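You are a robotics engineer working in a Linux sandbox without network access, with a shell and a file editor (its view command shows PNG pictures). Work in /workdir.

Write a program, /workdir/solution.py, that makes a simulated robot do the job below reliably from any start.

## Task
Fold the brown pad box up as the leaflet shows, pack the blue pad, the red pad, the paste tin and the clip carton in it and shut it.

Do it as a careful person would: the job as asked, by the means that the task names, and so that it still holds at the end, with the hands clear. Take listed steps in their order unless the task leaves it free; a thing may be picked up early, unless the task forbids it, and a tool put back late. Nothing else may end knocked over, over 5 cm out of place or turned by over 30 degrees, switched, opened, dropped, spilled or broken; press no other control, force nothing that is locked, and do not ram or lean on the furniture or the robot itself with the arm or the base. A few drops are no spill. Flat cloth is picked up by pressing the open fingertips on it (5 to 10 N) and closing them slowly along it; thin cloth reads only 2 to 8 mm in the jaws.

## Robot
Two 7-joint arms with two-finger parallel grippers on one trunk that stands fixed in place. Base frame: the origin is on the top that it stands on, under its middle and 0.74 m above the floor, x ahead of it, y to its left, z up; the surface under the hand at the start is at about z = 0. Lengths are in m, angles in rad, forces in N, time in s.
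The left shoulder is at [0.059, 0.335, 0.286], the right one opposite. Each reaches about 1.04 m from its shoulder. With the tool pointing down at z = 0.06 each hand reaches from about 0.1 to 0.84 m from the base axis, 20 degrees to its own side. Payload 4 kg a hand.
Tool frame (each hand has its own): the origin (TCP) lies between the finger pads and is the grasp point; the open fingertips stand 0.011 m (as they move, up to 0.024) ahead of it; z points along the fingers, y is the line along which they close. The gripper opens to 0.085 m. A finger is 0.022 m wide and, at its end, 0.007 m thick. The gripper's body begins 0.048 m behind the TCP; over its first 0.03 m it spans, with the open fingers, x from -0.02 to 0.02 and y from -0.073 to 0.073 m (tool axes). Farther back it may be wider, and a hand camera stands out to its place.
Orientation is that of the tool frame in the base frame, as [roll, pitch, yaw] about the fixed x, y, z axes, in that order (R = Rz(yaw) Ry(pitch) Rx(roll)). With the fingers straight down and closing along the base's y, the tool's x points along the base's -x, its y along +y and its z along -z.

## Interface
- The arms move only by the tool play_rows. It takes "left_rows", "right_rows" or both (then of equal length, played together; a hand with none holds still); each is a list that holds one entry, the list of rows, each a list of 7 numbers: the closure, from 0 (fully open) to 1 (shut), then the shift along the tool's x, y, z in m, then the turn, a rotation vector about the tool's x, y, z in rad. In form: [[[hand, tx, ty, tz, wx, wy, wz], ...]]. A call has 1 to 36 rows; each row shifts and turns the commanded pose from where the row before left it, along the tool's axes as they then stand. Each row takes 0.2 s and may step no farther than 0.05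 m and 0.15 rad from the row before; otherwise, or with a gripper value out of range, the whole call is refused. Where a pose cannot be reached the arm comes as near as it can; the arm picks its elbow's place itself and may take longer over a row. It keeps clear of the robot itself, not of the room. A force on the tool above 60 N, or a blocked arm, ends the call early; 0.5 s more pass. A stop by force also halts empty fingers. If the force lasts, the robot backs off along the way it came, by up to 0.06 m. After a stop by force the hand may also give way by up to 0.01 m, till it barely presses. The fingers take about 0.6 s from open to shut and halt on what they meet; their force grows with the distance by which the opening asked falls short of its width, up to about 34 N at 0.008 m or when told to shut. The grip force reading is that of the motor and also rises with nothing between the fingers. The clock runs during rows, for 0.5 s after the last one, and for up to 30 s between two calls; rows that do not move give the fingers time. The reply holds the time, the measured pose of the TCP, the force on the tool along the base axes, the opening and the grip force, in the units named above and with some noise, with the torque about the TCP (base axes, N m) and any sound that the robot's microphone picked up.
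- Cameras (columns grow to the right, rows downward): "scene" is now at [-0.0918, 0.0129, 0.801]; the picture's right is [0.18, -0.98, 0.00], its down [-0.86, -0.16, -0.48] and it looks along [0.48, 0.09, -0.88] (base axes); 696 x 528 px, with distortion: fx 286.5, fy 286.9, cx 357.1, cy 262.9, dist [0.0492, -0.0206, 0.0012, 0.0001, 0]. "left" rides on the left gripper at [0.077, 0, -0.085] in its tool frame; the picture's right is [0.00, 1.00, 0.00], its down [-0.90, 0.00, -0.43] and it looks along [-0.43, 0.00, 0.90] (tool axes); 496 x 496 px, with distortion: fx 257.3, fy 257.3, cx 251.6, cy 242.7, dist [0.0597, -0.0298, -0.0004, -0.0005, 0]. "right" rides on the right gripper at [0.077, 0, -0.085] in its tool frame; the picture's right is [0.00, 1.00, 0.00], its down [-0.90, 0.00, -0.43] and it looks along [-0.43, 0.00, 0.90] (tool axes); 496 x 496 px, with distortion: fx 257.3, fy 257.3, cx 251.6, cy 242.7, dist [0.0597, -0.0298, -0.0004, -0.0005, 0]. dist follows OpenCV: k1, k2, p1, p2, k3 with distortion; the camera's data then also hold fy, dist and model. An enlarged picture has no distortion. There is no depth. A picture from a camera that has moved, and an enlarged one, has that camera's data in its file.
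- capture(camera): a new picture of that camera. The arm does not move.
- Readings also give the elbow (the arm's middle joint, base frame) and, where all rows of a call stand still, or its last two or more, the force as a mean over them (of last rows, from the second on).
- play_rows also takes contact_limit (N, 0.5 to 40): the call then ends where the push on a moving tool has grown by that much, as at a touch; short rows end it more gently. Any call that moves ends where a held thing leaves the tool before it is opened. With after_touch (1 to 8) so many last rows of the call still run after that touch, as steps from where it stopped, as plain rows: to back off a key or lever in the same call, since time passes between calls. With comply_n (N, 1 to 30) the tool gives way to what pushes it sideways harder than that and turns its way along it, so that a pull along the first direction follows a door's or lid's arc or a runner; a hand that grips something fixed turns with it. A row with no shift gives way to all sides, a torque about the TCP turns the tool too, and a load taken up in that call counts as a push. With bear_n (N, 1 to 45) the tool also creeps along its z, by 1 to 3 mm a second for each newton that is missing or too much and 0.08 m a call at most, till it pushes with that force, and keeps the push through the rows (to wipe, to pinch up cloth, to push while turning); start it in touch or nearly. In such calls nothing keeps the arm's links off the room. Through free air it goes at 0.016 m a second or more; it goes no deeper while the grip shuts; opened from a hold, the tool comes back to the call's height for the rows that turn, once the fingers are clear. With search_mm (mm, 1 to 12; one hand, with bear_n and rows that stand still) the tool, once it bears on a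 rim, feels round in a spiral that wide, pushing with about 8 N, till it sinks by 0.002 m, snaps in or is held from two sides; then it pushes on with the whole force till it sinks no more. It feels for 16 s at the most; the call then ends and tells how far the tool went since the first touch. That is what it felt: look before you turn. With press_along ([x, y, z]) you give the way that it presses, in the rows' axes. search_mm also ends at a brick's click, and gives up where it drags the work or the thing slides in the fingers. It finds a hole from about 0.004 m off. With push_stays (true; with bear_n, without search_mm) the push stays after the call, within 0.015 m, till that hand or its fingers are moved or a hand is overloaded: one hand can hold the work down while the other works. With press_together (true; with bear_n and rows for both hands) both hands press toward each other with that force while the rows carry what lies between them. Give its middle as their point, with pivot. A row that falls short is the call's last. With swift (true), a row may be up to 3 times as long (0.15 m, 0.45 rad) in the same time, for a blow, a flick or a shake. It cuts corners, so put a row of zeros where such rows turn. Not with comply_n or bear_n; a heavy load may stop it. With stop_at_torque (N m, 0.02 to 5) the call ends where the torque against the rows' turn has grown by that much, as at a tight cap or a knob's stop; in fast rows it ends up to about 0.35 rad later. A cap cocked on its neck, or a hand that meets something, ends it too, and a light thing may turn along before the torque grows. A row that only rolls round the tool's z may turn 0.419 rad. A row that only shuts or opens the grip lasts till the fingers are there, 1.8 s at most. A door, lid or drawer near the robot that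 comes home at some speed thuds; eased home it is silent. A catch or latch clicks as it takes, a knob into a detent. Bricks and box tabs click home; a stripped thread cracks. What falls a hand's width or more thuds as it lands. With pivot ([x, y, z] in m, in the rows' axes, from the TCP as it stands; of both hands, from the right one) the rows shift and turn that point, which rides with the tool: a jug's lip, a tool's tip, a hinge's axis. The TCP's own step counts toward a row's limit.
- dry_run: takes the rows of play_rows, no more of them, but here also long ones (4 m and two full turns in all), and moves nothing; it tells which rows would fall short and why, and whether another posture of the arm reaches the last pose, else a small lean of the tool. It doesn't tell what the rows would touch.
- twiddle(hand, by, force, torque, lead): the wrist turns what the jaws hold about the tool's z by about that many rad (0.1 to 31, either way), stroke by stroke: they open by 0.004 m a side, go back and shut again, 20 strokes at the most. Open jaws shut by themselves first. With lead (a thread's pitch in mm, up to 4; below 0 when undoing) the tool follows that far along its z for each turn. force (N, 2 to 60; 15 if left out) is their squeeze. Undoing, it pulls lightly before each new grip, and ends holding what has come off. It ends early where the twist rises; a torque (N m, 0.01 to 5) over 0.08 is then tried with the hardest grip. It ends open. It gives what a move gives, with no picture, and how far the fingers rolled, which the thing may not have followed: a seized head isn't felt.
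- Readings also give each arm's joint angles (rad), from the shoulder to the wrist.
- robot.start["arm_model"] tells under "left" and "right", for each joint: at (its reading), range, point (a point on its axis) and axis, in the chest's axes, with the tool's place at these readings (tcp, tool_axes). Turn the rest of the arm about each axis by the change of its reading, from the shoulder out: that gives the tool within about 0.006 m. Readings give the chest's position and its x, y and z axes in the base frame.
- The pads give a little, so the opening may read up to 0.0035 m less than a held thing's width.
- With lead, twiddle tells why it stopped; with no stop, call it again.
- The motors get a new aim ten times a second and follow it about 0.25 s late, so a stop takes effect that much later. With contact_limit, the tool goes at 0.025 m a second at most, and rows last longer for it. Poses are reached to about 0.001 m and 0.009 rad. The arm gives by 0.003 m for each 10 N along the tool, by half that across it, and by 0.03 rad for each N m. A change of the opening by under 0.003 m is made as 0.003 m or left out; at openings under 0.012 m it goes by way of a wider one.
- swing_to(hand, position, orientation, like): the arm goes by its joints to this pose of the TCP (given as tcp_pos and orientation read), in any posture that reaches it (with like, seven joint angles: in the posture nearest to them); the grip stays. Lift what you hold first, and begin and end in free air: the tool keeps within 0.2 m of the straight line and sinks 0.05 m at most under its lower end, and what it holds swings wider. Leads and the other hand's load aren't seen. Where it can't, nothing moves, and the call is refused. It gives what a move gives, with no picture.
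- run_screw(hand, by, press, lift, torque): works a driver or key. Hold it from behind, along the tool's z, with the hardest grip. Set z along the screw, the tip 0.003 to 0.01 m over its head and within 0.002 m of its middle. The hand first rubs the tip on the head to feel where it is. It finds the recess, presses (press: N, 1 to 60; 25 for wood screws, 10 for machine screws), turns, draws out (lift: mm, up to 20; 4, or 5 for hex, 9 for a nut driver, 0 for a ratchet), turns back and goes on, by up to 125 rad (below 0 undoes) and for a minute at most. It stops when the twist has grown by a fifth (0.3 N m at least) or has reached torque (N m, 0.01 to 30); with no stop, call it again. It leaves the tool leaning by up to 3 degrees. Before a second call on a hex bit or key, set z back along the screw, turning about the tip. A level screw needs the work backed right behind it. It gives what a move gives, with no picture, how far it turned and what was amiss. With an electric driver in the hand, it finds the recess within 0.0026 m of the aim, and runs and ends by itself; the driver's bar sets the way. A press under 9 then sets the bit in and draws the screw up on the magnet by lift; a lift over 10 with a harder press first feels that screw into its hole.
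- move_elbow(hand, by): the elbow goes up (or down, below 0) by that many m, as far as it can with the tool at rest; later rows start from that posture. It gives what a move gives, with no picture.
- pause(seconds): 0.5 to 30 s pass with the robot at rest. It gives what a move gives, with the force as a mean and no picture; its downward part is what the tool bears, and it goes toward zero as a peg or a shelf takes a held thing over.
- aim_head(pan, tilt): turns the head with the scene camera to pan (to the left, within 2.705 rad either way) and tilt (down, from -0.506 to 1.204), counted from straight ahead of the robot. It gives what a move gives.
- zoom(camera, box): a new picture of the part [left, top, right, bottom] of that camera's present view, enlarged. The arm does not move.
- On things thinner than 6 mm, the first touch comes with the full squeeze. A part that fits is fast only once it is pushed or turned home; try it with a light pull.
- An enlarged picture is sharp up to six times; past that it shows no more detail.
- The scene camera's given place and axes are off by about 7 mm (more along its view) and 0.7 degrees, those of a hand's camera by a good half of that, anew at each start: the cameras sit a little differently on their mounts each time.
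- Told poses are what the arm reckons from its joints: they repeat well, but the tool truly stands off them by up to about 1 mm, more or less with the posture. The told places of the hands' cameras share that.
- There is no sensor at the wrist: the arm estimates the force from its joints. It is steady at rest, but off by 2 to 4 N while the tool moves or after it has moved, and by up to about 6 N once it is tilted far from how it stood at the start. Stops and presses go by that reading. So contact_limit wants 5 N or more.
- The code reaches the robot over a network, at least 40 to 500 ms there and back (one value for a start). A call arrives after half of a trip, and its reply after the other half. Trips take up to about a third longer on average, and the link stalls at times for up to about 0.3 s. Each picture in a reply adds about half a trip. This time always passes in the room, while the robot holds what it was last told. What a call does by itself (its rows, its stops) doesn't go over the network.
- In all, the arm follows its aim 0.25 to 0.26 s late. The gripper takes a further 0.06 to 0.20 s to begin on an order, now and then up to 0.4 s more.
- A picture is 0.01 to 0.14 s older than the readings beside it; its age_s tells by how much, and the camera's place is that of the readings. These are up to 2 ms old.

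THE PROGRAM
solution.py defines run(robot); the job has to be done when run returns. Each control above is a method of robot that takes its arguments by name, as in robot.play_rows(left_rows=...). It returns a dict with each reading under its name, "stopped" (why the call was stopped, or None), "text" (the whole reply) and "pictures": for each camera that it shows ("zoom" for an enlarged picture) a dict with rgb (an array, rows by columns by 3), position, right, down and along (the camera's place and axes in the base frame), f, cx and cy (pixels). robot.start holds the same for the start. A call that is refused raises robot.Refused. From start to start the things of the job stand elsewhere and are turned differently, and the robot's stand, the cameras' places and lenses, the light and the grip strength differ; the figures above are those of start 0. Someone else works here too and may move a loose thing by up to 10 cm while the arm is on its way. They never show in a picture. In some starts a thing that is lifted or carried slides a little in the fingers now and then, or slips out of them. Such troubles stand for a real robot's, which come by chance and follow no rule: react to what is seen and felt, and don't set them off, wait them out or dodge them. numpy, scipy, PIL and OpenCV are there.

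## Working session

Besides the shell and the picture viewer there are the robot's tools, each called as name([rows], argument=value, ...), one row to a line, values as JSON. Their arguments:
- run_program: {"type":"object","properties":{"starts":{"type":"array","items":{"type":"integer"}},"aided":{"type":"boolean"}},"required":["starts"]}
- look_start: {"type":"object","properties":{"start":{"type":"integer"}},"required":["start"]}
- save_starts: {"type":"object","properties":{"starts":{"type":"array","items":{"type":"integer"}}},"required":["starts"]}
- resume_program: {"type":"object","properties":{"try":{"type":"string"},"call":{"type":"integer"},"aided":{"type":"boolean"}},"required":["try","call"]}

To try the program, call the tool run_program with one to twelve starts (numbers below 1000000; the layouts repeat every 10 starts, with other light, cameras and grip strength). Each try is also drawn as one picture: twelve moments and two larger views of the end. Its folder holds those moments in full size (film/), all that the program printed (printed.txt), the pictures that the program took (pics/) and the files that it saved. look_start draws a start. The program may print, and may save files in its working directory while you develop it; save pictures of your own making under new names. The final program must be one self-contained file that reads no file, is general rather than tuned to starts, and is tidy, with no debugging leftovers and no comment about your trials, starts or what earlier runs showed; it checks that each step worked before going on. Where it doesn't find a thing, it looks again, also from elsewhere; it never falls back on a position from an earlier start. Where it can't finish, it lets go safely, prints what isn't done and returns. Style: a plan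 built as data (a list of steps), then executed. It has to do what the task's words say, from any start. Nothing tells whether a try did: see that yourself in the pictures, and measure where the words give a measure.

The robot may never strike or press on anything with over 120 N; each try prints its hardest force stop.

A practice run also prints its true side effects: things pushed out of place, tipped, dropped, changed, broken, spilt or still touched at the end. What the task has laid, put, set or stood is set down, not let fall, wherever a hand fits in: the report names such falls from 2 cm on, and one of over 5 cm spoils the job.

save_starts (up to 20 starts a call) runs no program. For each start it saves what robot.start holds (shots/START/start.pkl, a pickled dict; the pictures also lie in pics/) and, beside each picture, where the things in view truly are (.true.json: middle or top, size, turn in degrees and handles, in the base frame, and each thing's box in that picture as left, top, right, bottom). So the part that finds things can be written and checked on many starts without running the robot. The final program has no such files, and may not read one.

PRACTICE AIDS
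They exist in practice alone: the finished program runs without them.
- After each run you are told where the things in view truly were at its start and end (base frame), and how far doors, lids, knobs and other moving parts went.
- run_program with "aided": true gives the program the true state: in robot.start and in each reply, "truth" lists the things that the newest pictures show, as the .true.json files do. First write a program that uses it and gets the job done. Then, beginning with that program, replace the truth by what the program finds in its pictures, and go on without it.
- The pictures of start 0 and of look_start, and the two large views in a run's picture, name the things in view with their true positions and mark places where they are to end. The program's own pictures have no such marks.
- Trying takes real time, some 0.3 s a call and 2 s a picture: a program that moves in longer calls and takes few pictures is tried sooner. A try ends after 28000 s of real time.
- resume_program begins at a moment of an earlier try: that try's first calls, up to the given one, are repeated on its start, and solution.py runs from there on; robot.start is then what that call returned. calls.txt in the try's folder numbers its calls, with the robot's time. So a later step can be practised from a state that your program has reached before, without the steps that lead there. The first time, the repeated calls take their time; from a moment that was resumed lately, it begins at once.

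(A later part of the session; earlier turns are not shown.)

run_program(starts=[206,207,208,209,210])

```text
start 206: the program ran to its end; ended at 1273 s after 928 calls; force stops 0; side effects: blue pad on the floor; red pad on the floor; paste tin on the floor; picture: runs/092_start206/film.png
truly, at the start (base frame, m): brown pad box middle [0.272, -0.043, 0.002], turned 106.0 degrees; blue pad middle [0.43, 0.229, 0.021], turned 88.0 degrees; brown pad box inside top [0.271, -0.043, 0.003], turned 106.0 degrees; red pad middle [0.353, 0.234, 0.021], turned 83.0 degrees; paste tin middle [0.274, 0.239, 0.023], turned 94.0 degrees; clip carton middle [0.199, 0.243, 0.023], turned 90.0 degrees; brown pad box wall top middle [0.379, -0.012, 0.002], turned to -0.0 degrees (shut 90.0, open 0.0); brown pad box inner wall middle [0.402, -0.005, 0.002], turned to -0.0 degrees (shut 90.0, open 0.0); brown pad box front wall middle [0.355, -0.019, 0.002], turned to -0.0 degrees (shut 90.0, open 0.0); brown pad box right front ear middle [0.317, 0.117, 0.002], turned to -0.0 degrees (shut 90.0, open 0.0); brown pad box left front ear middle [0.396, -0.153, 0.002], turned to -0.0 degrees (shut 90.0, open 0.0); brown pad box right side middle [0.233, 0.092, 0.002], turned to 0.0 degrees (shut 90.0, open 0.0); brown pad box left side middle [0.311, -0.178, 0.002], turned to 0.0 degrees (shut 90.0, open 0.0); brown pad box back wall middle [0.19, -0.067, 0.002], turned to -0.0 degrees (shut 90.0, open 0.0); pad kit board middle [0.314, 0.236, 0.006], turned 86.0 degrees; brown pad box right back ear middle [0.151, 0.068, 0.002], turned to 0.0 degrees (shut 90.0, open 0.0)
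truly, at the end (base frame, m): clip carton middle [0.197, 0.325, 0.02], turned 87.0 degrees
truly, parts that move: brown pad box wall top turns from 90 (shut) to 0 (open) degrees: -0 at the start, -0.1 to 120.2 on the way, 80.8 at the end; brown pad box inner wall turns from 90 (shut) to 0 (open) degrees: -0 at the start, -7.2 to 108.3 on the way, 98.1 at the end; brown pad box front wall turns from 90 (shut) to 0 (open) degrees: -0 at the start, -0.1 to 93.3 on the way, 89.4 at the end; brown pad box right front ear turns from 90 (shut) to 0 (open) degrees: -0 at the start, -63.1 to 155.4 on the way, 89.5 at the end; brown pad box left front ear turns from 90 (shut) to 0 (open) degrees: -0 at the start, -60.3 to 146.6 on the way, 89.6 at the end; brown pad box right side turns from 90 (shut) to 0 (open) degrees: 0 at the start, 0 to 157.1 on the way, 89.7 at the end; brown pad box left side turns from 90 (shut) to 0 (open) degrees: 0 at the start, 0 to 157 on the way, 90.2 at the end; brown pad box back wall turns from 90 (shut) to 0 (open) degrees: -0 at the start, -0.2 to 59.1 on the way, 12.1 at the end
Done: fold the left side up
Done: fold the right side up
Done: turn the left front ear in
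Done: turn the right front ear in
Done: turn the left back ear in
Done: turn the right back ear in
Done: crease the top of the front wall
Done: raise the front wall
Done: roll it over the ears till its tabs sit in the slots
Done: fold the left wing of the lid up
Done: fold the right wing of the lid up
Done: fold the tuck of the lid up
Done: raise the back wall
  the blue pad slipped out of the fingers
Done: pack the blue pad
Done: pack the red pad
Done: pack the paste tin
Stopped: the box is not to be seen
Not done: pack the clip carton; shut the lid

start 207: the program ran to its end; ended at 1281 s after 890 calls; force stops 0; side effects: none; picture: runs/092_start207/film.png
truly, at the start (base frame, m): brown pad box middle [0.021, -0.182, 0.002], turned 43.0 degrees; blue pad middle [0.354, -0.043, 0.021], turned 50.0 degrees; brown pad box inside top [0.02, -0.181, 0.003], turned 43.0 degrees; red pad middle [0.297, 0.009, 0.021], turned 45.0 degrees; paste tin middle [0.238, 0.062, 0.023], turned 56.0 degrees; clip carton middle [0.183, 0.113, 0.023], turned 52.0 degrees; pad kit board middle [0.268, 0.035, 0.006], turned 48.0 degrees
truly, at the end (base frame, m): brown pad box middle [-0.184, -0.225, 0.002], turned 91.0 degrees; brown pad box inside top [-0.186, -0.225, 0.003], turned 91.0 degrees; beige shorts middle [-0.429, -0.531, 0.036], its own corners (two of the hem, then the upper outer ends) [[-0.403, -0.575, 0.001], [-0.323, -0.488, 0.001], [-0.392, -0.401, 0.004], [-0.514, -0.49, 0.002]], the middle of its top edge [-0.39, -0.463, 0.001], 17% lying open; brown pad box left lid wing middle [-0.187, -0.339, 0.027], turned to 91.0 degrees (shut 90.0, open 0.0); brown pad box left side middle [-0.182, -0.344, 0.023], turned to 89.4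 degrees (shut 90.0, open 0.0); pad kit board middle [0.268, 0.035, 0.006], turned 48.0 degrees; brown pad box wall top middle [-0.123, -0.224, 0.045], turned to 81.2 degrees (shut 90.0, open 0.0); brown pad box lid middle [-0.191, -0.225, 0.043], turned to 94.4 degrees (shut 90.0, open 0.0); brown pad box front wall middle [-0.12, -0.224, 0.023], turned to 89.4 degrees (shut 90.0, open 0.0); brown pad box back wall middle [-0.25, -0.226, 0.023], turned to 87.2 degrees (shut 90.0, open 0.0); brown pad box inner wall middle [-0.127, -0.224, 0.025], turned to 97.8 degrees (shut 90.0, open 0.0); brown pad box right side middle [-0.187, -0.106, 0.023], turned to 89.4 degrees (shut 90.0, open 0.0); brown pad box lid flap middle [-0.132, -0.224, 0.024], turned to 85.1 degrees (shut 90.0, open 0.0); brown pad box right lid wing middle [-0.191, -0.112, 0.027], turned to 93.9 degrees (shut 90.0, open 0.0)
truly, parts that move: brown pad box back wall turns from 90 (shut) to 0 (open) degrees: -0 at the start, -0.2 to 90.6 on the way, 87.2 at the end; brown pad box right back ear turns from 90 (shut) to 0 (open) degrees: 0 at the start, -50.7 to 161.5 on the way, 89.6 at the end; brown pad box lid turns from 90 (shut) to 0 (open) degrees: -0 at the start, -3.1 to 94.4 on the way, 94.4 at the end; brown pad box right side turns from 90 (shut) to 0 (open) degrees: 0 at the start, 0 to 152.6 on the way, 89.4 at the end; brown pad box front wall turns from 90 (shut) to 0 (open) degrees: -0 at the start, -0 to 93.6 on the way, 89.4 at the end; brown pad box right lid wing turns from 90 (shut) to 0 (open) degrees: 0 at the start, 0 to 172 on the way, 93.9 at the end; brown pad box wall top turns from 90 (shut) to 0 (open) degrees: -0 at the start, -0 to 122.2 on the way, 81.2 at the end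; brown pad box left back ear turns from 90 (shut) to 0 (open) degrees: 0 at the start, -61.6 to 159.7 on the way, 89.6 at the end
  a fingertip caught on the bench
  a fingertip caught on the bench
  a fingertip caught on the bench
  a fingertip caught on the bench
Done: fold the left side up
Done: fold the right side up
Done: turn the left front ear in
Done: turn the right front ear in
Done: turn the left back ear in
Done: turn the right back ear in
Done: crease the top of the front wall
Done: raise the front wall
Done: roll it over the ears till its tabs sit in the slots
Done: fold the left wing of the lid up
Done: fold the right wing of the lid up
Done: fold the tuck of the lid up
Done: raise the back wall
Done: pack the blue pad
Done: pack the red pad
Done: pack the paste tin
Done: pack the clip carton
Done: shut the lid

start 208: the program ran to its end; ended at 1274 s after 892 calls; force stops 0; side effects: none; picture: runs/092_start208/film.png
truly, at the start (base frame, m): brown pad box middle [0.072, -0.135, 0.002], turned 48.0 degrees; blue pad middle [0.359, -0.025, 0.021], turned 52.0 degrees; brown pad box inside top [0.071, -0.134, 0.003], turned 48.0 degrees; red pad middle [0.3, 0.024, 0.021], turned 47.0 degrees; paste tin middle [0.239, 0.075, 0.023], turned 58.0 degrees; clip carton middle [0.181, 0.123, 0.023], turned 54.0 degrees; pad kit board middle [0.27, 0.05, 0.006], turned 50.0 degrees; brown pad box right front ear middle [0.232, -0.09, 0.002], turned to -0.0 degrees (shut 90.0, open 0.0); brown pad box right side middle [0.167, -0.031, 0.002], turned to 0.0 degrees (shut 90.0, open 0.0); brown pad box inner wall middle [0.172, -0.226, 0.002], turned to -0.0 degrees (shut 90.0, open 0.0); brown pad box right back ear middle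 [0.104, 0.026, 0.002], turned to 0.0 degrees (shut 90.0, open 0.0); brown pad box wall top middle [0.154, -0.209, 0.002], turned to -0.0 degrees (shut 90.0, open 0.0); brown pad box front wall middle [0.136, -0.193, 0.002], turned to -0.0 degrees (shut 90.0, open 0.0)
truly, at the end (base frame, m): brown pad box middle [-0.153, -0.176, 0.002], turned 133.0 degrees; brown pad box inside top [-0.154, -0.177, 0.003], turned 133.0 degrees; beige shorts middle [-0.429, -0.531, 0.036], its own corners (two of the hem, then the upper outer ends) [[-0.403, -0.575, 0.001], [-0.323, -0.488, 0.001], [-0.392, -0.401, 0.004], [-0.513, -0.491, 0.002]], the middle of its top edge [-0.39, -0.464, 0.001], 17% lying open; brown pad box wall top middle [-0.108, -0.134, 0.045], turned to 81.1 degrees (shut 90.0, open 0.0); pad kit board middle [0.27, 0.05, 0.006], turned 50.0 degrees; brown pad box left back ear middle [-0.132, -0.287, 0.023], turned to 89.4 degrees (shut 90.0, open 0.0); brown pad box left front ear middle [-0.045, -0.201, 0.024], turned to 89.5 degrees (shut 90.0, open 0.0); brown pad box back wall middle [-0.2, -0.221, 0.023], turned to 87.0 degrees (shut 90.0, open 0.0); brown pad box front wall middle [-0.106, -0.132, 0.023], turned to 89.4 degrees (shut 90.0, open 0.0); brown pad box lid flap middle [-0.114, -0.14, 0.029], turned to 87.0 degrees (shut 90.0, open 0.0); brown pad box inner wall middle [-0.111, -0.137, 0.025], turned to 97.9 degrees (shut 90.0, open 0.0); brown pad box lid middle [-0.158, -0.181, 0.045], turned to 92.3 degrees (shut 90.0, open 0.0); brown pad box left lid wing middle [-0.078, -0.262, 0.029], turned to 93.9 degrees (shut 90.0, open 0.0); brown pad box right back ear middle [-0.262, -0.149, 0.023], turned to 89.4 degrees (shut 90.0, open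 0.0); brown pad box left side middle [-0.071, -0.263, 0.023], turned to 89.0 degrees (shut 90.0, open 0.0); brown pad box right lid wing middle [-0.234, -0.096, 0.029], turned to 91.4 degrees (shut 90.0, open 0.0)
truly, parts that move: brown pad box right front ear turns from 90 (shut) to 0 (open) degrees: -0 at the start, -45.1 to 146.9 on the way, 89.5 at the end; brown pad box right side turns from 90 (shut) to 0 (open) degrees: 0 at the start, 0 to 152.5 on the way, 89 at the end; brown pad box inner wall turns from 90 (shut) to 0 (open) degrees: -0 at the start, -6.7 to 107.3 on the way, 97.9 at the end; brown pad box right back ear turns from 90 (shut) to 0 (open) degrees: 0 at the start, -51.2 to 161.7 on the way, 89.4 at the end; brown pad box wall top turns from 90 (shut) to 0 (open) degrees: -0 at the start, -0 to 122.4 on the way, 81.1 at the end; brown pad box front wall turns from 90 (shut) to 0 (open) degrees: -0 at the start, -0.1 to 94.1 on the way, 89.4 at the end; brown pad box back wall turns from 90 (shut) to 0 (open) degrees: -0 at the start, -0.2 to 90.6 on the way, 87 at the end; brown pad box right lid wing turns from 90 (shut) to 0 (open) degrees: 0 at the start, 0 to 172 on the way, 91.4 at the end
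  a fingertip caught on the bench
  a fingertip caught on the bench
  a fingertip caught on the bench
  a fingertip caught on the bench
  a fingertip caught on the bench
  a fingertip caught on the bench
  a fingertip caught on the bench
Done: fold the left side up
Done: fold the right side up
Done: turn the left front ear in
Done: turn the right front ear in
Done: turn the left back ear in
Done: turn the right back ear in
Done: crease the top of the front wall
Done: raise the front wall
Done: roll it over the ears till its tabs sit in the slots
Done: fold the left wing of the lid up
Done: fold the right wing of the lid up
Done: fold the tuck of the lid up
Done: raise the back wall
Done: pack the blue pad
Done: pack the red pad
Done: pack the paste tin
Done: pack the clip carton
Done: shut the lid

start 209: the program ran to its end; ended at 1091 s after 624 calls; force stops 0; side effects: none; picture: runs/092_start209/film.png
truly, at the start (base frame, m): brown pad box middle [0.305, -0.03, 0.002], turned 75.0 degrees; blue pad middle [0.431, 0.267, 0.021], turned 99.0 degrees; brown pad box inside top [0.304, -0.029, 0.003], turned 75.0 degrees; red pad middle [0.354, 0.258, 0.021], turned 94.0 degrees; paste tin middle [0.275, 0.248, 0.023], turned 105.0 degrees; clip carton middle [0.201, 0.24, 0.023], turned 101.0 degrees; brown pad box front wall middle [0.388, -0.052, 0.002], turned to -0.0 degrees (shut 90.0, open 0.0); brown pad box wall top middle [0.412, -0.058, 0.002], turned to -0.0 degrees (shut 90.0, open 0.0); brown pad box inner wall middle [0.436, -0.064, 0.002], turned to -0.0 degrees (shut 90.0, open 0.0); brown pad box right front ear middle [0.426, 0.084, 0.002], turned to -0.0 degrees (shut 90.0, open 0.0); brown pad box right side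 middle [0.341, 0.106, 0.002], turned to 0.0 degrees (shut 90.0, open 0.0); pad kit board middle [0.315, 0.253, 0.006], turned 97.0 degrees; brown pad box back wall middle [0.222, -0.008, 0.002], turned to -0.0 degrees (shut 90.0, open 0.0); brown pad box right back ear middle [0.259, 0.128, 0.002], turned to 0.0 degrees (shut 90.0, open 0.0); brown pad box left front ear middle [0.355, -0.188, 0.002], turned to -0.0 degrees (shut 90.0, open 0.0); brown pad box left side middle [0.27, -0.166, 0.002], turned to 0.0 degrees (shut 90.0, open 0.0)
truly, at the end (base frame, m): brown pad box middle [0.391, -0.142, 0.002], turned 47.0 degrees; brown pad box inside top [0.39, -0.141, 0.003], turned 47.0 degrees; brown pad box wall top middle [0.436, -0.183, 0.045], turned to 80.9 degrees (shut 90.0, open 0.0); brown pad box left front ear middle [0.373, -0.251, 0.023], turned to 89.5 degrees (shut 90.0, open 0.0); pad kit board middle [0.315, 0.253, 0.006], turned 97.0 degrees; brown pad box lid flap middle [0.43, -0.178, 0.029], turned to 87.0 degrees (shut 90.0, open 0.0); brown pad box front wall middle [0.438, -0.186, 0.023], turned to 89.4 degrees (shut 90.0, open 0.0); brown pad box inner wall middle [0.433, -0.181, 0.025], turned to 98.1 degrees (shut 90.0, open 0.0); brown pad box left lid wing middle [0.311, -0.222, 0.029], turned to 96.7 degrees (shut 90.0, open 0.0); brown pad box left side middle [0.31, -0.23, 0.023], turned to 89.0 degrees (shut 90.0, open 0.0); brown pad box lid middle [0.386, -0.137, 0.045], turned to 92.3 degrees (shut 90.0, open 0.0); brown pad box left back ear middle [0.282, -0.171, 0.023], turned to 89.3 degrees (shut 90.0, open 0.0); pad box leaflet middle [-0.171, 0.007, 0.133], turned 89.0 degrees; brown pad box back wall middle [0.343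, -0.098, 0.023], turned to 87.0 degrees (shut 90.0, open 0.0); brown pad box right lid wing middle [0.464, -0.056, 0.029], turned to 97.0 degrees (shut 90.0, open 0.0); brown pad box right side middle [0.472, -0.054, 0.023], turned to 89.3 degrees (shut 90.0, open 0.0)
truly, parts that move: brown pad box front wall turns from 90 (shut) to 0 (open) degrees: -0 at the start, -0 to 92.3 on the way, 89.4 at the end; brown pad box wall top turns from 90 (shut) to 0 (open) degrees: -0 at the start, -0.1 to 118.9 on the way, 80.9 at the end; brown pad box inner wall turns from 90 (shut) to 0 (open) degrees: -0 at the start, -7.2 to 108.7 on the way, 98.1 at the end; brown pad box right front ear turns from 90 (shut) to 0 (open) degrees: -0 at the start, -69.5 to 154.5 on the way, 89.5 at the end; brown pad box right side turns from 90 (shut) to 0 (open) degrees: 0 at the start, 0 to 158.5 on the way, 89.3 at the end; brown pad box back wall turns from 90 (shut) to 0 (open) degrees: -0 at the start, -0.2 to 90.6 on the way, 87 at the end; brown pad box right back ear turns from 90 (shut) to 0 (open) degrees: 0 at the start, -69.4 to 161.9 on the way, 89.4 at the end; brown pad box left front ear turns from 90 (shut) to 0 (open) degrees: -0 at the start, -46.2 to 146.5 on the way, 89.5 at the end
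Done: fold the left side up
Done: fold the right side up
Done: turn the left front ear in
Done: turn the right front ear in
Done: turn the left back ear in
Done: turn the right back ear in
Done: crease the top of the front wall
Done: raise the front wall
Done: roll it over the ears till its tabs sit in the slots
Done: fold the left wing of the lid up
Done: fold the right wing of the lid up
Done: fold the tuck of the lid up
Done: raise the back wall
Done: pack the blue pad
Done: pack the red pad
Done: pack the paste tin
Done: pack the clip carton
Done: shut the lid

start 210: the program ran to its end; ended at 1244 s after 631 calls; force stops 0; side effects: none; picture: runs/092_start210/film.png
truly, at the start (base frame, m): brown pad box middle [0.308, -0.007, 0.002], turned 77.0 degrees; blue pad middle [0.428, 0.268, 0.021], turned 95.0 degrees; brown pad box inside top [0.307, -0.006, 0.003], turned 77.0 degrees; red pad middle [0.351, 0.264, 0.021], turned 90.0 degrees; paste tin middle [0.272, 0.261, 0.023], turned 101.0 degrees; clip carton middle [0.197, 0.257, 0.023], turned 97.0 degrees; brown pad box front wall middle [0.392, -0.026, 0.002], turned to -0.0 degrees (shut 90.0, open 0.0); brown pad box wall top middle [0.416, -0.032, 0.002], turned to -0.0 degrees (shut 90.0, open 0.0); brown pad box inner wall middle [0.44, -0.038, 0.002], turned to -0.0 degrees (shut 90.0, open 0.0); brown pad box right front ear middle [0.426, 0.11, 0.002], turned to -0.0 degrees (shut 90.0, open 0.0); brown pad box right side middle [0.341, 0.13, 0.002], turned to 0.0 degrees (shut 90.0, open 0.0); brown pad box back wall middle [0.225, 0.013, 0.002], turned to -0.0 degrees (shut 90.0, open 0.0); brown pad box left front ear middle [0.362, -0.164, 0.002], turned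 to -0.0 degrees (shut 90.0, open 0.0); brown pad box left side middle [0.276, -0.143, 0.002], turned to 0.0 degrees (shut 90.0, open 0.0); brown pad box right back ear middle [0.258, 0.15, 0.002], turned to 0.0 degrees (shut 90.0, open 0.0); brown pad box left back ear middle [0.193, -0.124, 0.002], turned to 0.0 degrees (shut 90.0, open 0.0)
truly, at the end (base frame, m): brown pad box middle [0.391, -0.196, 0.002], turned 47.0 degrees; brown pad box inside top [0.39, -0.195, 0.003], turned 47.0 degrees; brown pad box left front ear middle [0.373, -0.305, 0.023], turned to 89.5 degrees (shut 90.0, open 0.0); brown pad box wall top middle [0.436, -0.238, 0.045], turned to 81.0 degrees (shut 90.0, open 0.0); pad kit board middle [0.312, 0.262, 0.006], turned 93.0 degrees; brown pad box left lid wing middle [0.311, -0.275, 0.029], turned to 98.1 degrees (shut 90.0, open 0.0); brown pad box left side middle [0.31, -0.283, 0.023], turned to 89.9 degrees (shut 90.0, open 0.0); brown pad box front wall middle [0.438, -0.24, 0.023], turned to 89.4 degrees (shut 90.0, open 0.0); brown pad box lid flap middle [0.43, -0.232, 0.027], turned to 86.4 degrees (shut 90.0, open 0.0); brown pad box inner wall middle [0.433, -0.236, 0.025], turned to 97.9 degrees (shut 90.0, open 0.0); brown pad box lid middle [0.386, -0.191, 0.044], turned to 93.1 degrees (shut 90.0, open 0.0); brown pad box left back ear middle [0.282, -0.223, 0.023], turned to 89.3 degrees (shut 90.0, open 0.0); brown pad box right lid wing middle [0.465, -0.112, 0.029], turned to 98.4 degrees (shut 90.0, open 0.0); brown pad box right side middle [0.473, -0.11, 0.023], turned to 89.9 degrees (shut 90.0, open 0.0); beige shorts middle [0.222, -0.629, 0.036], its own corners (two of the hem, then the upper outer ends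) [[0.272, -0.641, 0.001], [0.266, -0.524, 0.001], [0.156, -0.511, 0.004], [0.134, -0.66, 0.002]], the middle of its top edge [0.202, -0.553, 0.001], 17% lying open; brown pad box back wall middle [0.344, -0.152, 0.023], turned to 87.1 degrees (shut 90.0, open 0.0)
truly, parts that move: brown pad box front wall turns from 90 (shut) to 0 (open) degrees: -0 at the start, -0.1 to 92.2 on the way, 89.4 at the end; brown pad box wall top turns from 90 (shut) to 0 (open) degrees: -0 at the start, -0.1 to 120.2 on the way, 81 at the end; brown pad box inner wall turns from 90 (shut) to 0 (open) degrees: -0 at the start, -5.7 to 108.7 on the way, 97.9 at the end; brown pad box right front ear turns from 90 (shut) to 0 (open) degrees: -0 at the start, -71.9 to 146.7 on the way, 89.5 at the end; brown pad box right side turns from 90 (shut) to 0 (open) degrees: 0 at the start, 0 to 159 on the way, 89.9 at the end; brown pad box back wall turns from 90 (shut) to 0 (open) degrees: -0 at the start, -0.2 to 90.6 on the way, 87.1 at the end; brown pad box left front ear turns from 90 (shut) to 0 (open) degrees: -0 at the start, -60.6 to 147.3 on the way, 89.5 at the end; brown pad box left side turns from 90 (shut) to 0 (open) degrees: 0 at the start, 0 to 157 on the way, 89.9 at the end
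Done: fold the left side up
Done: fold the right side up
Done: turn the left front ear in
Done: turn the right front ear in
Done: turn the left back ear in
Done: turn the right back ear in
Done: crease the top of the front wall
Done: raise the front wall
Done: roll it over the ears till its tabs sit in the slots
Done: fold the left wing of the lid up
Done: fold the right wing of the lid up
Done: fold the tuck of the lid up
Done: raise the back wall
Done: pack the blue pad
Done: pack the red pad
Done: pack the paste tin
Done: pack the clip carton
Done: shut the lid
```

View /workdir/runs/092_start206/film.png

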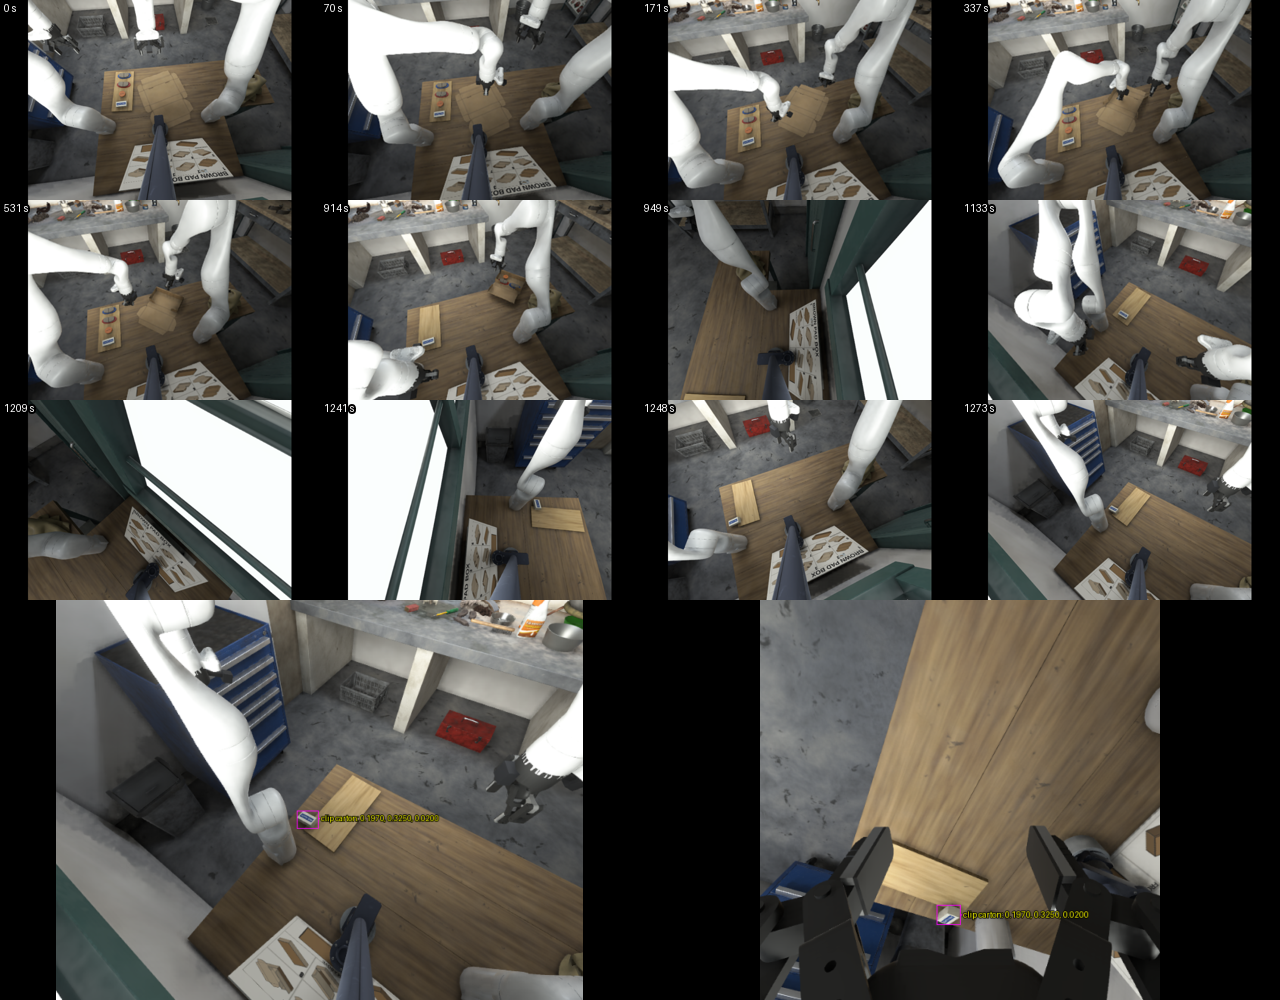

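```bash
cd /workdir; ls runs/092_start206/ runs/092_start206/film; ls runs/092_start206/pics | wc -l; sed -n '520,800p' runs/092_start206/calls.txt | cut -c1-110 | awk 'NR%1==0' | grep -v "capture\|zoom\|dry_run" | head -150
```

```text
runs/092_start206/:
calls.txt
film
film.png
pics
printed.txt
solution.py

runs/092_start206/film:
00_0s.png
01_70s.png
02_171s.png
03_337s.png
04_531s.png
05_914s.png
06_949s.png
07_1133s.png
08_1209s.png
09_1241s.png
10_1248s.png
11_1273s.png
738
521 764.3 s play_rows
522 766.0 s play_rows
523 771.8 s play_rows
526 774.1 s play_rows
527 779.1 s play_rows
528 780.3 s play_rows
529 781.5 s play_rows
541 789.4 s swing_to
542 792.4 s swing_to
543 793.4 s play_rows
547 796.3 s play_rows
548 799.6 s play_rows
549 800.4 s play_rows
551 801.4 s play_rows
552 803.1 s play_rows
553 809.1 s play_rows
556 811.1 s play_rows
557 816.1 s play_rows
558 817.0 s play_rows
559 818.4 s play_rows
578 826.7 s swing_to
579 827.7 s play_rows
584 830.2 s play_rows
585 831.4 s play_rows
586 833.8 s play_rows
587 834.8 s play_rows
588 835.8 s play_rows
599 841.6 s swing_to
600 842.4 s play_rows
605 845.1 s play_rows
606 846.3 s play_rows
607 848.7 s play_rows
608 849.7 s play_rows
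609 850.6 s play_rows
620 856.2 s swing_to
621 857.0 s play_rows
626 859.5 s play_rows
627 860.7 s play_rows
628 863.1 s play_rows
629 864.1 s play_rows
630 865.1 s play_rows
641 871.7 s swing_to
642 872.5 s play_rows
647 875.2 s play_rows
648 876.4 s play_rows
649 878.7 s play_rows
650 879.9 s play_rows
651 880.9 s play_rows
662 885.0 s swing_to
663 885.8 s play_rows
668 888.3 s play_rows
669 889.5 s play_rows
670 891.8 s play_rows
671 893.0 s play_rows
672 894.0 s play_rows
683 900.4 s swing_to
684 901.2 s play_rows
689 903.0 s play_rows
690 904.2 s play_rows
691 906.6 s play_rows
692 907.8 s play_rows
693 908.8 s play_rows
704 913.8 s play_rows
705 914.5 s play_rows
710 917.2 s play_rows
711 918.4 s play_rows
712 921.5 s play_rows
713 923.5 s play_rows
714 924.4 s play_rows
718 928.6 s swing_to
719 929.4 s swing_to
723 931.9 s swing_to
724 932.7 s swing_to
728 937.9 s swing_to
729 938.8 s swing_to
730 941.5 s aim_head
732 943.5 s aim_head
734 947.2 s aim_head
736 949.1 s aim_head
738 950.9 s aim_head
740 952.9 s aim_head
742 967.3 s aim_head
747 980.0 s swing_to
748 982.8 s swing_to
749 985.7 s swing_to
750 988.6 s swing_to
751 991.3 s swing_to
752 992.5 s play_rows
754 994.1 s swing_to
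755 997.4 s swing_to
756 1000.2 s swing_to
757 1003.9 s swing_to
758 1007.6 s swing_to
759 1011.5 s swing_to
760 1015.4 s swing_to
761 1017.2 s swing_to
762 1018.0 s play_rows
764 1019.0 s swing_to
765 1022.1 s swing_to
766 1026.6 s swing_to
767 1030.2 s swing_to
768 1034.5 s swing_to
769 1038.1 s swing_to
770 1041.6 s swing_to
771 1042.4 s play_rows
773 1043.7 s swing_to
774 1044.5 s swing_to
775 1045.3 s play_rows
777 1046.7 s swing_to
778 1051.2 s swing_to
779 1055.1 s swing_to
780 1059.1 s swing_to
781 1063.1 s swing_to
782 1066.9 s swing_to
783 1067.7 s play_rows
785 1068.7 s swing_to
786 1069.5 s play_rows
787 1070.2 s play_rows
792 1073.8 s swing_to
793 1076.8 s swing_to
794 1079.8 s swing_to
795 1082.4 s swing_to
796 1085.2 s swing_to
797 1086.9 s swing_to
798 1087.8 s swing_to
```

```bash
cd /workdir; cat src/b_arm.py; cat dev/slips.py | head -60; ls shots | head -30
```

```text
# ---------------------------------------------------------------- the robot's shape

FINGER_HALF_WIDTH, FINGER_THICKNESS, SHUT_REACH = 0.011, 0.0065, 0.024
FULL_OPENING = 0.085
Pose = namedtuple("Pose", "at axes opening")

# Capsules (end, end, radius) round the camera mast with its foot, bracket and head.
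MAST = [((0, 0, 0.1), (-0.16, 0, 0.72), 0.04), ((0, 0, 0), (0, 0, 0.045), 0.048),
        ((-0.09, 0, 0.085), (0.058, 0, 0.085), 0.022), ((-0.16, 0, 0.8), (-0.16, 0, 0.84), 0.095)]
MAST = [(np.array(a, float), np.array(b, float), r) for a, b, r in MAST]


def closure(opening):
    return float(np.interp(opening, [0, 0.0211, 0.0419, 0.0643, 0.085], [1, 0.75, 0.5, 0.25, 0]))


def reach(opening):
    """How far the fingertips stand ahead of the TCP."""
    return np.sqrt(0.0572 ** 2 - (opening / 2 - 0.0063) ** 2) - 0.033


def hand_spheres(opening):
    """Centres (tool frame) and radii; the first FINGERTIPS of them may touch the work."""
    w, tip = opening / 2, reach(opening)
    rows = [(0, s * (w + y), tip - z, r) for y, z, r in ((0.002, 0.01, 0.01), (0.005, 0.028, 0.012)) for s in (1, -1)]
    rows += [(0, s * (w * 0.95 + 0.017), tip - 0.052, 0.017) for s in (1, -1)]
    rows += [(0, s * (w * 0.25 + 0.04), -0.062, 0.022) for s in (1, -1)]
    rows += [(0, 0, -0.07, 0.025), (0, 0, -0.11, 0.04), (0.077, 0, -0.095, 0.025)]
    rows += [(0.055, s * 0.022, -0.165, 0.028) for s in (1, -1)]
    rows += [(0, 0, z, 0.045) for z in (-0.16, -0.21, -0.26, -0.31)]
    rows = np.array(rows)
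    return rows[:, :3], rows[:, 3]


FINGERTIPS = 4
LINK_RADII = np.array([0.052] * 7 + [0.047] * 4)


class Arm:
    """Kinematics of one arm, for many postures at once."""

    def __init__(self, model, chest):
        self.readings = np.array(model["at"])
        self.axes = unit(model["axis"])
        self.points = np.array(model["point"]) + chest
        self.tcp = np.array(model["tcp"]) + chest
        self.tool = Rotation.from_matrix(np.array(model["tool_axes"]).T).as_matrix()
        self.low, self.high = np.array(model["range"]).T
        tcp, self.upright_tool, points, axes = self.forward(np.zeros(7))
        self.signs = np.sign(axes[:, 1] + axes[:, 2])
        self.shoulder = np.array([points[0, 0], points[0, 1], points[1, 2]])
        self.upper, self.fore, self.hand = np.diff([points[1, 2], points[3, 2], points[5, 2], tcp[2]])
        self.column = (self.shoulder * [1, 1, 0], self.shoulder, 0.07)

    def forward(self, joints):
        rotation, shift = np.eye(3), np.zeros(joints.shape[:-1] + (3,))
        points, axes = [], []
        for j in range(7):
            points.append(rotation @ self.points[j] + shift)
            axes.append(rotation @ self.axes[j] + 0 * shift)
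            rotation = rotation @ about(self.axes[j], joints[..., j] - self.readings[j])
            shift = points[-1] - rotation @ self.points[j]
        return rotation @ self.tcp + shift, rotation @ self.tool, np.stack(points, -2), np.stack(axes, -2)

    def elbow(self, wrist, swivel):
        """The elbow's place, swung out of the upright plane, and the room left in its bend."""
        span = norm(wrist - self.shoulder, axis=-1, keepdims=True)
        along = (wrist - self.shoulder) / span
        across = unit(np.cross(along, UP))
        cosine = (span ** 2 - self.upper ** 2 - self.fore ** 2) / (2 * self.upper * self.fore)
        bend = np.arccos(np.clip(cosine[..., 0], -1, 1))
        ahead = (span ** 2 + self.upper ** 2 - self.fore ** 2) / (2 * span)
        aside = np.sqrt(np.maximum(self.upper ** 2 - ahead ** 2, 1e-6))
        out = np.cross(across, along) * np.cos(swivel) + across * np.sin(swivel)
        return self.shoulder + along * ahead + out * aside, np.minimum(bend - 0.4, self.high[3] - bend)

    def inverse(self, elbow, wrist, axes):
        """Joint angles for both ways of bending the wrist, stacked on a new first axis."""
        upper, fore = unit(elbow - self.shoulder), unit(wrist - elbow)
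        hinge = unit(np.cross(upper, fore))
        q1 = np.arctan2(upper[..., 1], upper[..., 0])
        q2 = np.arccos(np.clip(upper[..., 2], -1, 1))
        side = np.stack([-np.sin(q1), np.cos(q1), 0 * q1], -1)
        q3 = np.arctan2((np.cross(side, hinge) * upper).sum(-1), (side * hinge).sum(-1))
        q4 = np.arccos(np.clip((upper * fore).sum(-1), -1, 1))
        rest = np.stack([np.cross(hinge, fore), hinge, fore], -2) @ axes @ self.upright_tool.T
        q5 = np.arctan2(rest[..., 1, 2], rest[..., 0, 2])
        q6 = np.arccos(np.clip(rest[..., 2, 2], -1, 1))
        q7 = np.arctan2(rest[..., 2, 1], -rest[..., 2, 0])
        both = [np.stack([q1, q2, q3, q4, q5 + flip, q6 * np.cos(flip), q7 + flip], -1) for flip in (0, np.pi)]
        return wrap(np.array(both) * self.signs)

    def links(self, elbow, wrist):
        """Sphere centres along the upper arm and the forearm."""
        upper = [self.shoulder + (elbow - self.shoulder) * f for f in np.linspace(0.2, 1, 7)]
        fore = [elbow + (wrist - elbow) * f for f in (0.2, 0.4, 0.6, 0.8)]
        return np.stack(upper + fore, -2)

    def fence(self, centres):
        """How far spheres keep from the plane behind the mast, which an arm does not reach through."""
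        x, y, z = np.moveaxis(centres, -1, 0)
        return np.hypot(y - 0.15 * self.shoulder[1], np.maximum(x + 0.26 * z, 0)).min(-1) - 0.03

    def spheres(self, joints, opening):
        tcp, axes, points, _ = self.forward(joints)
        offsets, radii = hand_spheres(opening)
        hand = tcp[..., None, :] + offsets @ np.swapaxes(axes, -1, -2)
        links = self.links(points[..., 3, :], points[..., 5, :])
        return np.concatenate([hand, links], -2), np.concatenate([radii, LINK_RADII])


# ---------------------------------------------------------------- the bench

CELL = 0.0125
CELLS = np.arange(-64, 64) * CELL
GROUND = np.stack(np.meshgrid(CELLS, CELLS, [0.0], indexing="ij"), -1)[:, :, 0]


def depth_in(mask):
    """How far each cell lies inside a mask; below zero outside it."""
    return (ndimage.distance_transform_edt(mask) - ndimage.distance_transform_edt(~mask)) * CELL


class Bench:
    """Where the bench is clear, and how far a point in space is from whatever stands on or round it."""

    def __init__(self, wood, things, board):
        self.board = board
        self.wood, self.things = wood, things  #D
        self.footing, self.leeway, self.berth = depth_in(wood), -depth_in(things | board), -depth_in(things)
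        heights = np.where(things, np.minimum(3 * depth_in(things), 0.25), 0.001 * ~wood)
        heights[board] = 0.03
        # Behind the robot the arms stay over the bench, for a wall may stand where it ends.
        sides = ConvexHull(GROUND[wood][:, :2]).equations
        rear = sides[sides[:, 0] < -0.3]
        heights[(GROUND[..., :2] @ rear[:, :2].T + rear[:, 2]).max(-1, initial=0) > 0] = 1.0
        self.field = ndimage.distance_transform_edt(heights[..., None] <= np.arange(30) * CELL) * CELL - CELL / 2

    @staticmethod
    def cells(points):
        index = np.rint((points - [CELLS[0], CELLS[0], 0]) / CELL).astype(int)
        return tuple(np.moveaxis(np.clip(index, 0, [len(CELLS) - 1, len(CELLS) - 1, 29]), -1, 0))

    def support(self, points):
        """How far each point lies inside the bench's edge."""
        return self.footing[self.cells(points)[:2]]

    def margin(self, points):
        """How far each point lies from the things on the bench."""
        return self.leeway[self.cells(points)[:2]]

    def apart(self, points):
        """The same, but for the board."""
        return self.berth[self.cells(points)[:2]]

    def room(self, centres, radii):
        return (self.field[self.cells(centres)] - radii).min(-1)


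# ---------------------------------------------------------------- choosing how to do a stroke

SWIVELS = rad(np.array([0, -20, 20, -40, 40, -60, 60, -80, 80]))
HOVER = 0.1
ENOUGH = 0.025
Option = namedtuple("Option", "penalty keys axes place")
Menu = namedtuple("Menu", "options at axes centres clear first", defaults=[0])
Way = namedtuple("Way", "hand option cost joints start centres")
HAND_RADII = hand_spheres(0)[1]
BODY_RADII = np.concatenate([HAND_RADII, LINK_RADII])


def hovering(pose, height=HOVER):
    """The pose raised so that the fingertips are at least that high."""
    tip = pose.at[2] + pose.axes[2, 2] * reach(pose.opening) - abs(pose.axes[2, 1]) * pose.opening / 2
    return pose._replace(at=pose.at + UP * max(height - tip, 0.0))


def tightness(clearance):
    return np.where(clearance < 0, np.inf, 3 * np.maximum(1 - clearance / ENOUGH, 0) ** 2)


def to_capsules(centres, radii, capsules):
    return np.min([(to_segment(centres, a, b) - radii).min(-1) - r for a, b, r in capsules], 0)


def make_menu(options, obstacles=()):
    """The options in which the hand clears the bench and, at each key pose, (points, how many spheres may touch)."""
    at = np.array([[key.at for key in option.keys] for option in options])
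    axes = np.array([[key.axes for key in option.keys] for option in options])
    shapes = np.array([hand_spheres(key.opening)[0] for key in options[0].keys])
    centres = at[:, :, None] + shapes @ np.swapaxes(axes, -1, -2)
    clear = (centres[..., 2] - HAND_RADII)[..., FINGERTIPS:].min((1, 2))
    for k, (points, first) in enumerate(obstacles):
        clear = np.minimum(clear, 2 * gap(centres[:, k, first:], HAND_RADII[first:], points, 0.002))
    kept = np.flatnonzero(clear > 0)
    return Menu([options[i] for i in kept], at[kept], axes[kept], centres[kept], clear[kept])


def placed(menu, box):
    """A menu that was made in the box's own frame, for the place where the box lies."""
    rotation, shift = box.frame()
    return menu._replace(at=menu.at @ rotation.T + shift, axes=rotation @ menu.axes,
                         centres=menu.centres @ rotation.T + shift)


def ways(arms, hand, menu, bench, now=None, most=None, tried=()):
    """The options that this hand can carry out, each in its two best postures, the cheapest first."""
    if not menu:
        return []
    arm = arms[hand]
    fixed = MAST + [arms[OTHER[hand]].column]
    wrist = menu.at - menu.axes[..., 2] * arm.hand
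    clear = np.minimum(menu.clear, to_capsules(menu.centres, HAND_RADII, fixed + [arm.column]).min(1))
    clear = np.min([clear, arm.fence(menu.centres).min(1),
                    bench.room(menu.centres[..., menu.first:, :], HAND_RADII[menu.first:]).min(1)], 0)
    alive = np.flatnonzero((clear > 0) & (arm.elbow(wrist, 0.0)[1].min(1) > 0.04))
    if not len(alive):
        return []
    wrist, axes = wrist[alive, None], menu.axes[alive, None]
    elbow, _ = arm.elbow(wrist, SWIVELS[:, None, None])
    links = arm.links(elbow, wrist)
    room = np.min([to_capsules(links, LINK_RADII, fixed), bench.room(links, LINK_RADII), arm.fence(links),
                   links[..., 2].min(-1) - 0.12], (0, -1))
    joints = arm.inverse(elbow, wrist, axes)
    joints[..., 1:, :] = joints[..., :1, :] + np.cumsum(wrap(np.diff(joints, axis=-2)), -2)
    margin = np.minimum(joints - arm.low, arm.high - joints).min((-1, -2))
    cost = (np.array([menu.options[i].penalty for i in alive])[:, None] + 0.3 * np.abs(SWIVELS)
            + tightness(np.minimum(clear[alive, None], room))
            + np.where(margin < 0.04, np.inf, 1.5 * np.maximum(1 - margin / 0.3, 0) ** 2)
            + np.abs(np.diff(joints, axis=-2)).max((-1, -2), initial=0.8) - 0.8)
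    if now is not None:
        cost = cost + 0.12 * np.abs(joints[..., 0, :] - now).max(-1)
    for way in tried:
        cost = cost + (way.hand == hand) * np.exp(-norm(joints[..., 0, :] - way.joints, axis=-1) ** 2 / 0.5)
    bend, cost = cost.argmin(0), cost.min(0)
    cost[cost > np.sort(cost, 1)[:, 1:2]] = np.inf
    order = np.argsort(cost, None)[:np.isfinite(cost).sum()]
    if most and len(order) > most:
        order = np.append(order[:(most + 1) // 2], order[np.linspace((most + 1) // 2, len(order) - 1, most // 2, dtype=int)])
    return [Way(hand, menu.options[alive[n]], cost[n, s], joints[bend[n, s], n, s, 0],
                Pose(menu.at[alive[n], 0], menu.axes[alive[n], 0], menu.options[alive[n]].keys[0].opening),
                np.concatenate([menu.centres[alive[n]], links[n, s]], -2))
            for n, s in zip(*np.unravel_index(order, cost.shape))]


def pairs(workers, helpers, stroke, count=1):
    """The cheapest (cost, worker, helper) in which the two arms keep clear of each other."""
    found = []
    if not helpers:
        return found
    bodies = np.array([helper.centres for helper in helpers])
    costs = np.array([helper.cost for helper in helpers])
    spots = np.array([helper.option.place for helper in helpers])
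    for worker in workers:
        total = costs + stroke.twist(worker.option.place, spots)
        limit = found[-1][0] - worker.cost if len(found) == count else np.inf
        for mine, theirs in stroke.meetings:
            near = np.flatnonzero(total < limit)
            swept = worker.centres[mine].reshape(-1, 3)
            room = gap(bodies[near, theirs], BODY_RADII, swept, np.resize(BODY_RADII, len(swept)))
            total[near] += tightness(room - 0.016)
        if total.min() < limit:
            found.append((worker.cost + total.min(), worker, helpers[total.argmin()]))
            found = sorted(found, key=lambda pair: pair[0])[:count]
    return found

import glob,re,collections,numpy as np
OUT={0:(0,1),1:(0,-1),6:(1,0),9:(0,1),10:(0,-1),11:(-1,0)}
S=collections.defaultdict(list)
for f in sorted(glob.glob('/workdir/runs/*/printed.txt')):
    if int(f.split('/')[3][:3])<56: continue
    k=None; cur=None
    for l in open(f,errors='ignore'):
        if l.startswith('== '): k=int(l.split()[1]); cur=None
        m=re.match(r'\s+(left|right) z\[(.*?)\] x\[(.*?)\]',l)
        if m and k in OUT:
            z=np.array(m[2].split(),float); x=np.array(m[3].split(),float); o=np.array(OUT[k])
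            cur=[round(float(z[:2]@o),1), abs(round(float(z[0]*o[1]-z[1]*o[0]),1)), int(abs(x[:2]@o)>0.7), 0]
        elif cur and l.startswith('  foll'): cur[3]+=1
        elif cur and ('beyond' in l or 'slipped off' in l):
            if cur[3]: S[('side' if k<2 else 'top' if k==6 else 'tuck' if k==11 else 'wing',cur[0],cur[2],cur[1])].append('X' if 'slipped' in l else '.' if cur[3]<=6 else 'r')
            cur=None
for k in sorted(S): print(k,''.join(S[k]))
0
1
10
100
101
102
103
104
105
106
107
108
109
11
110
111
112
113
114
115
116
117
118
119
12
120
121
122
123
124
```

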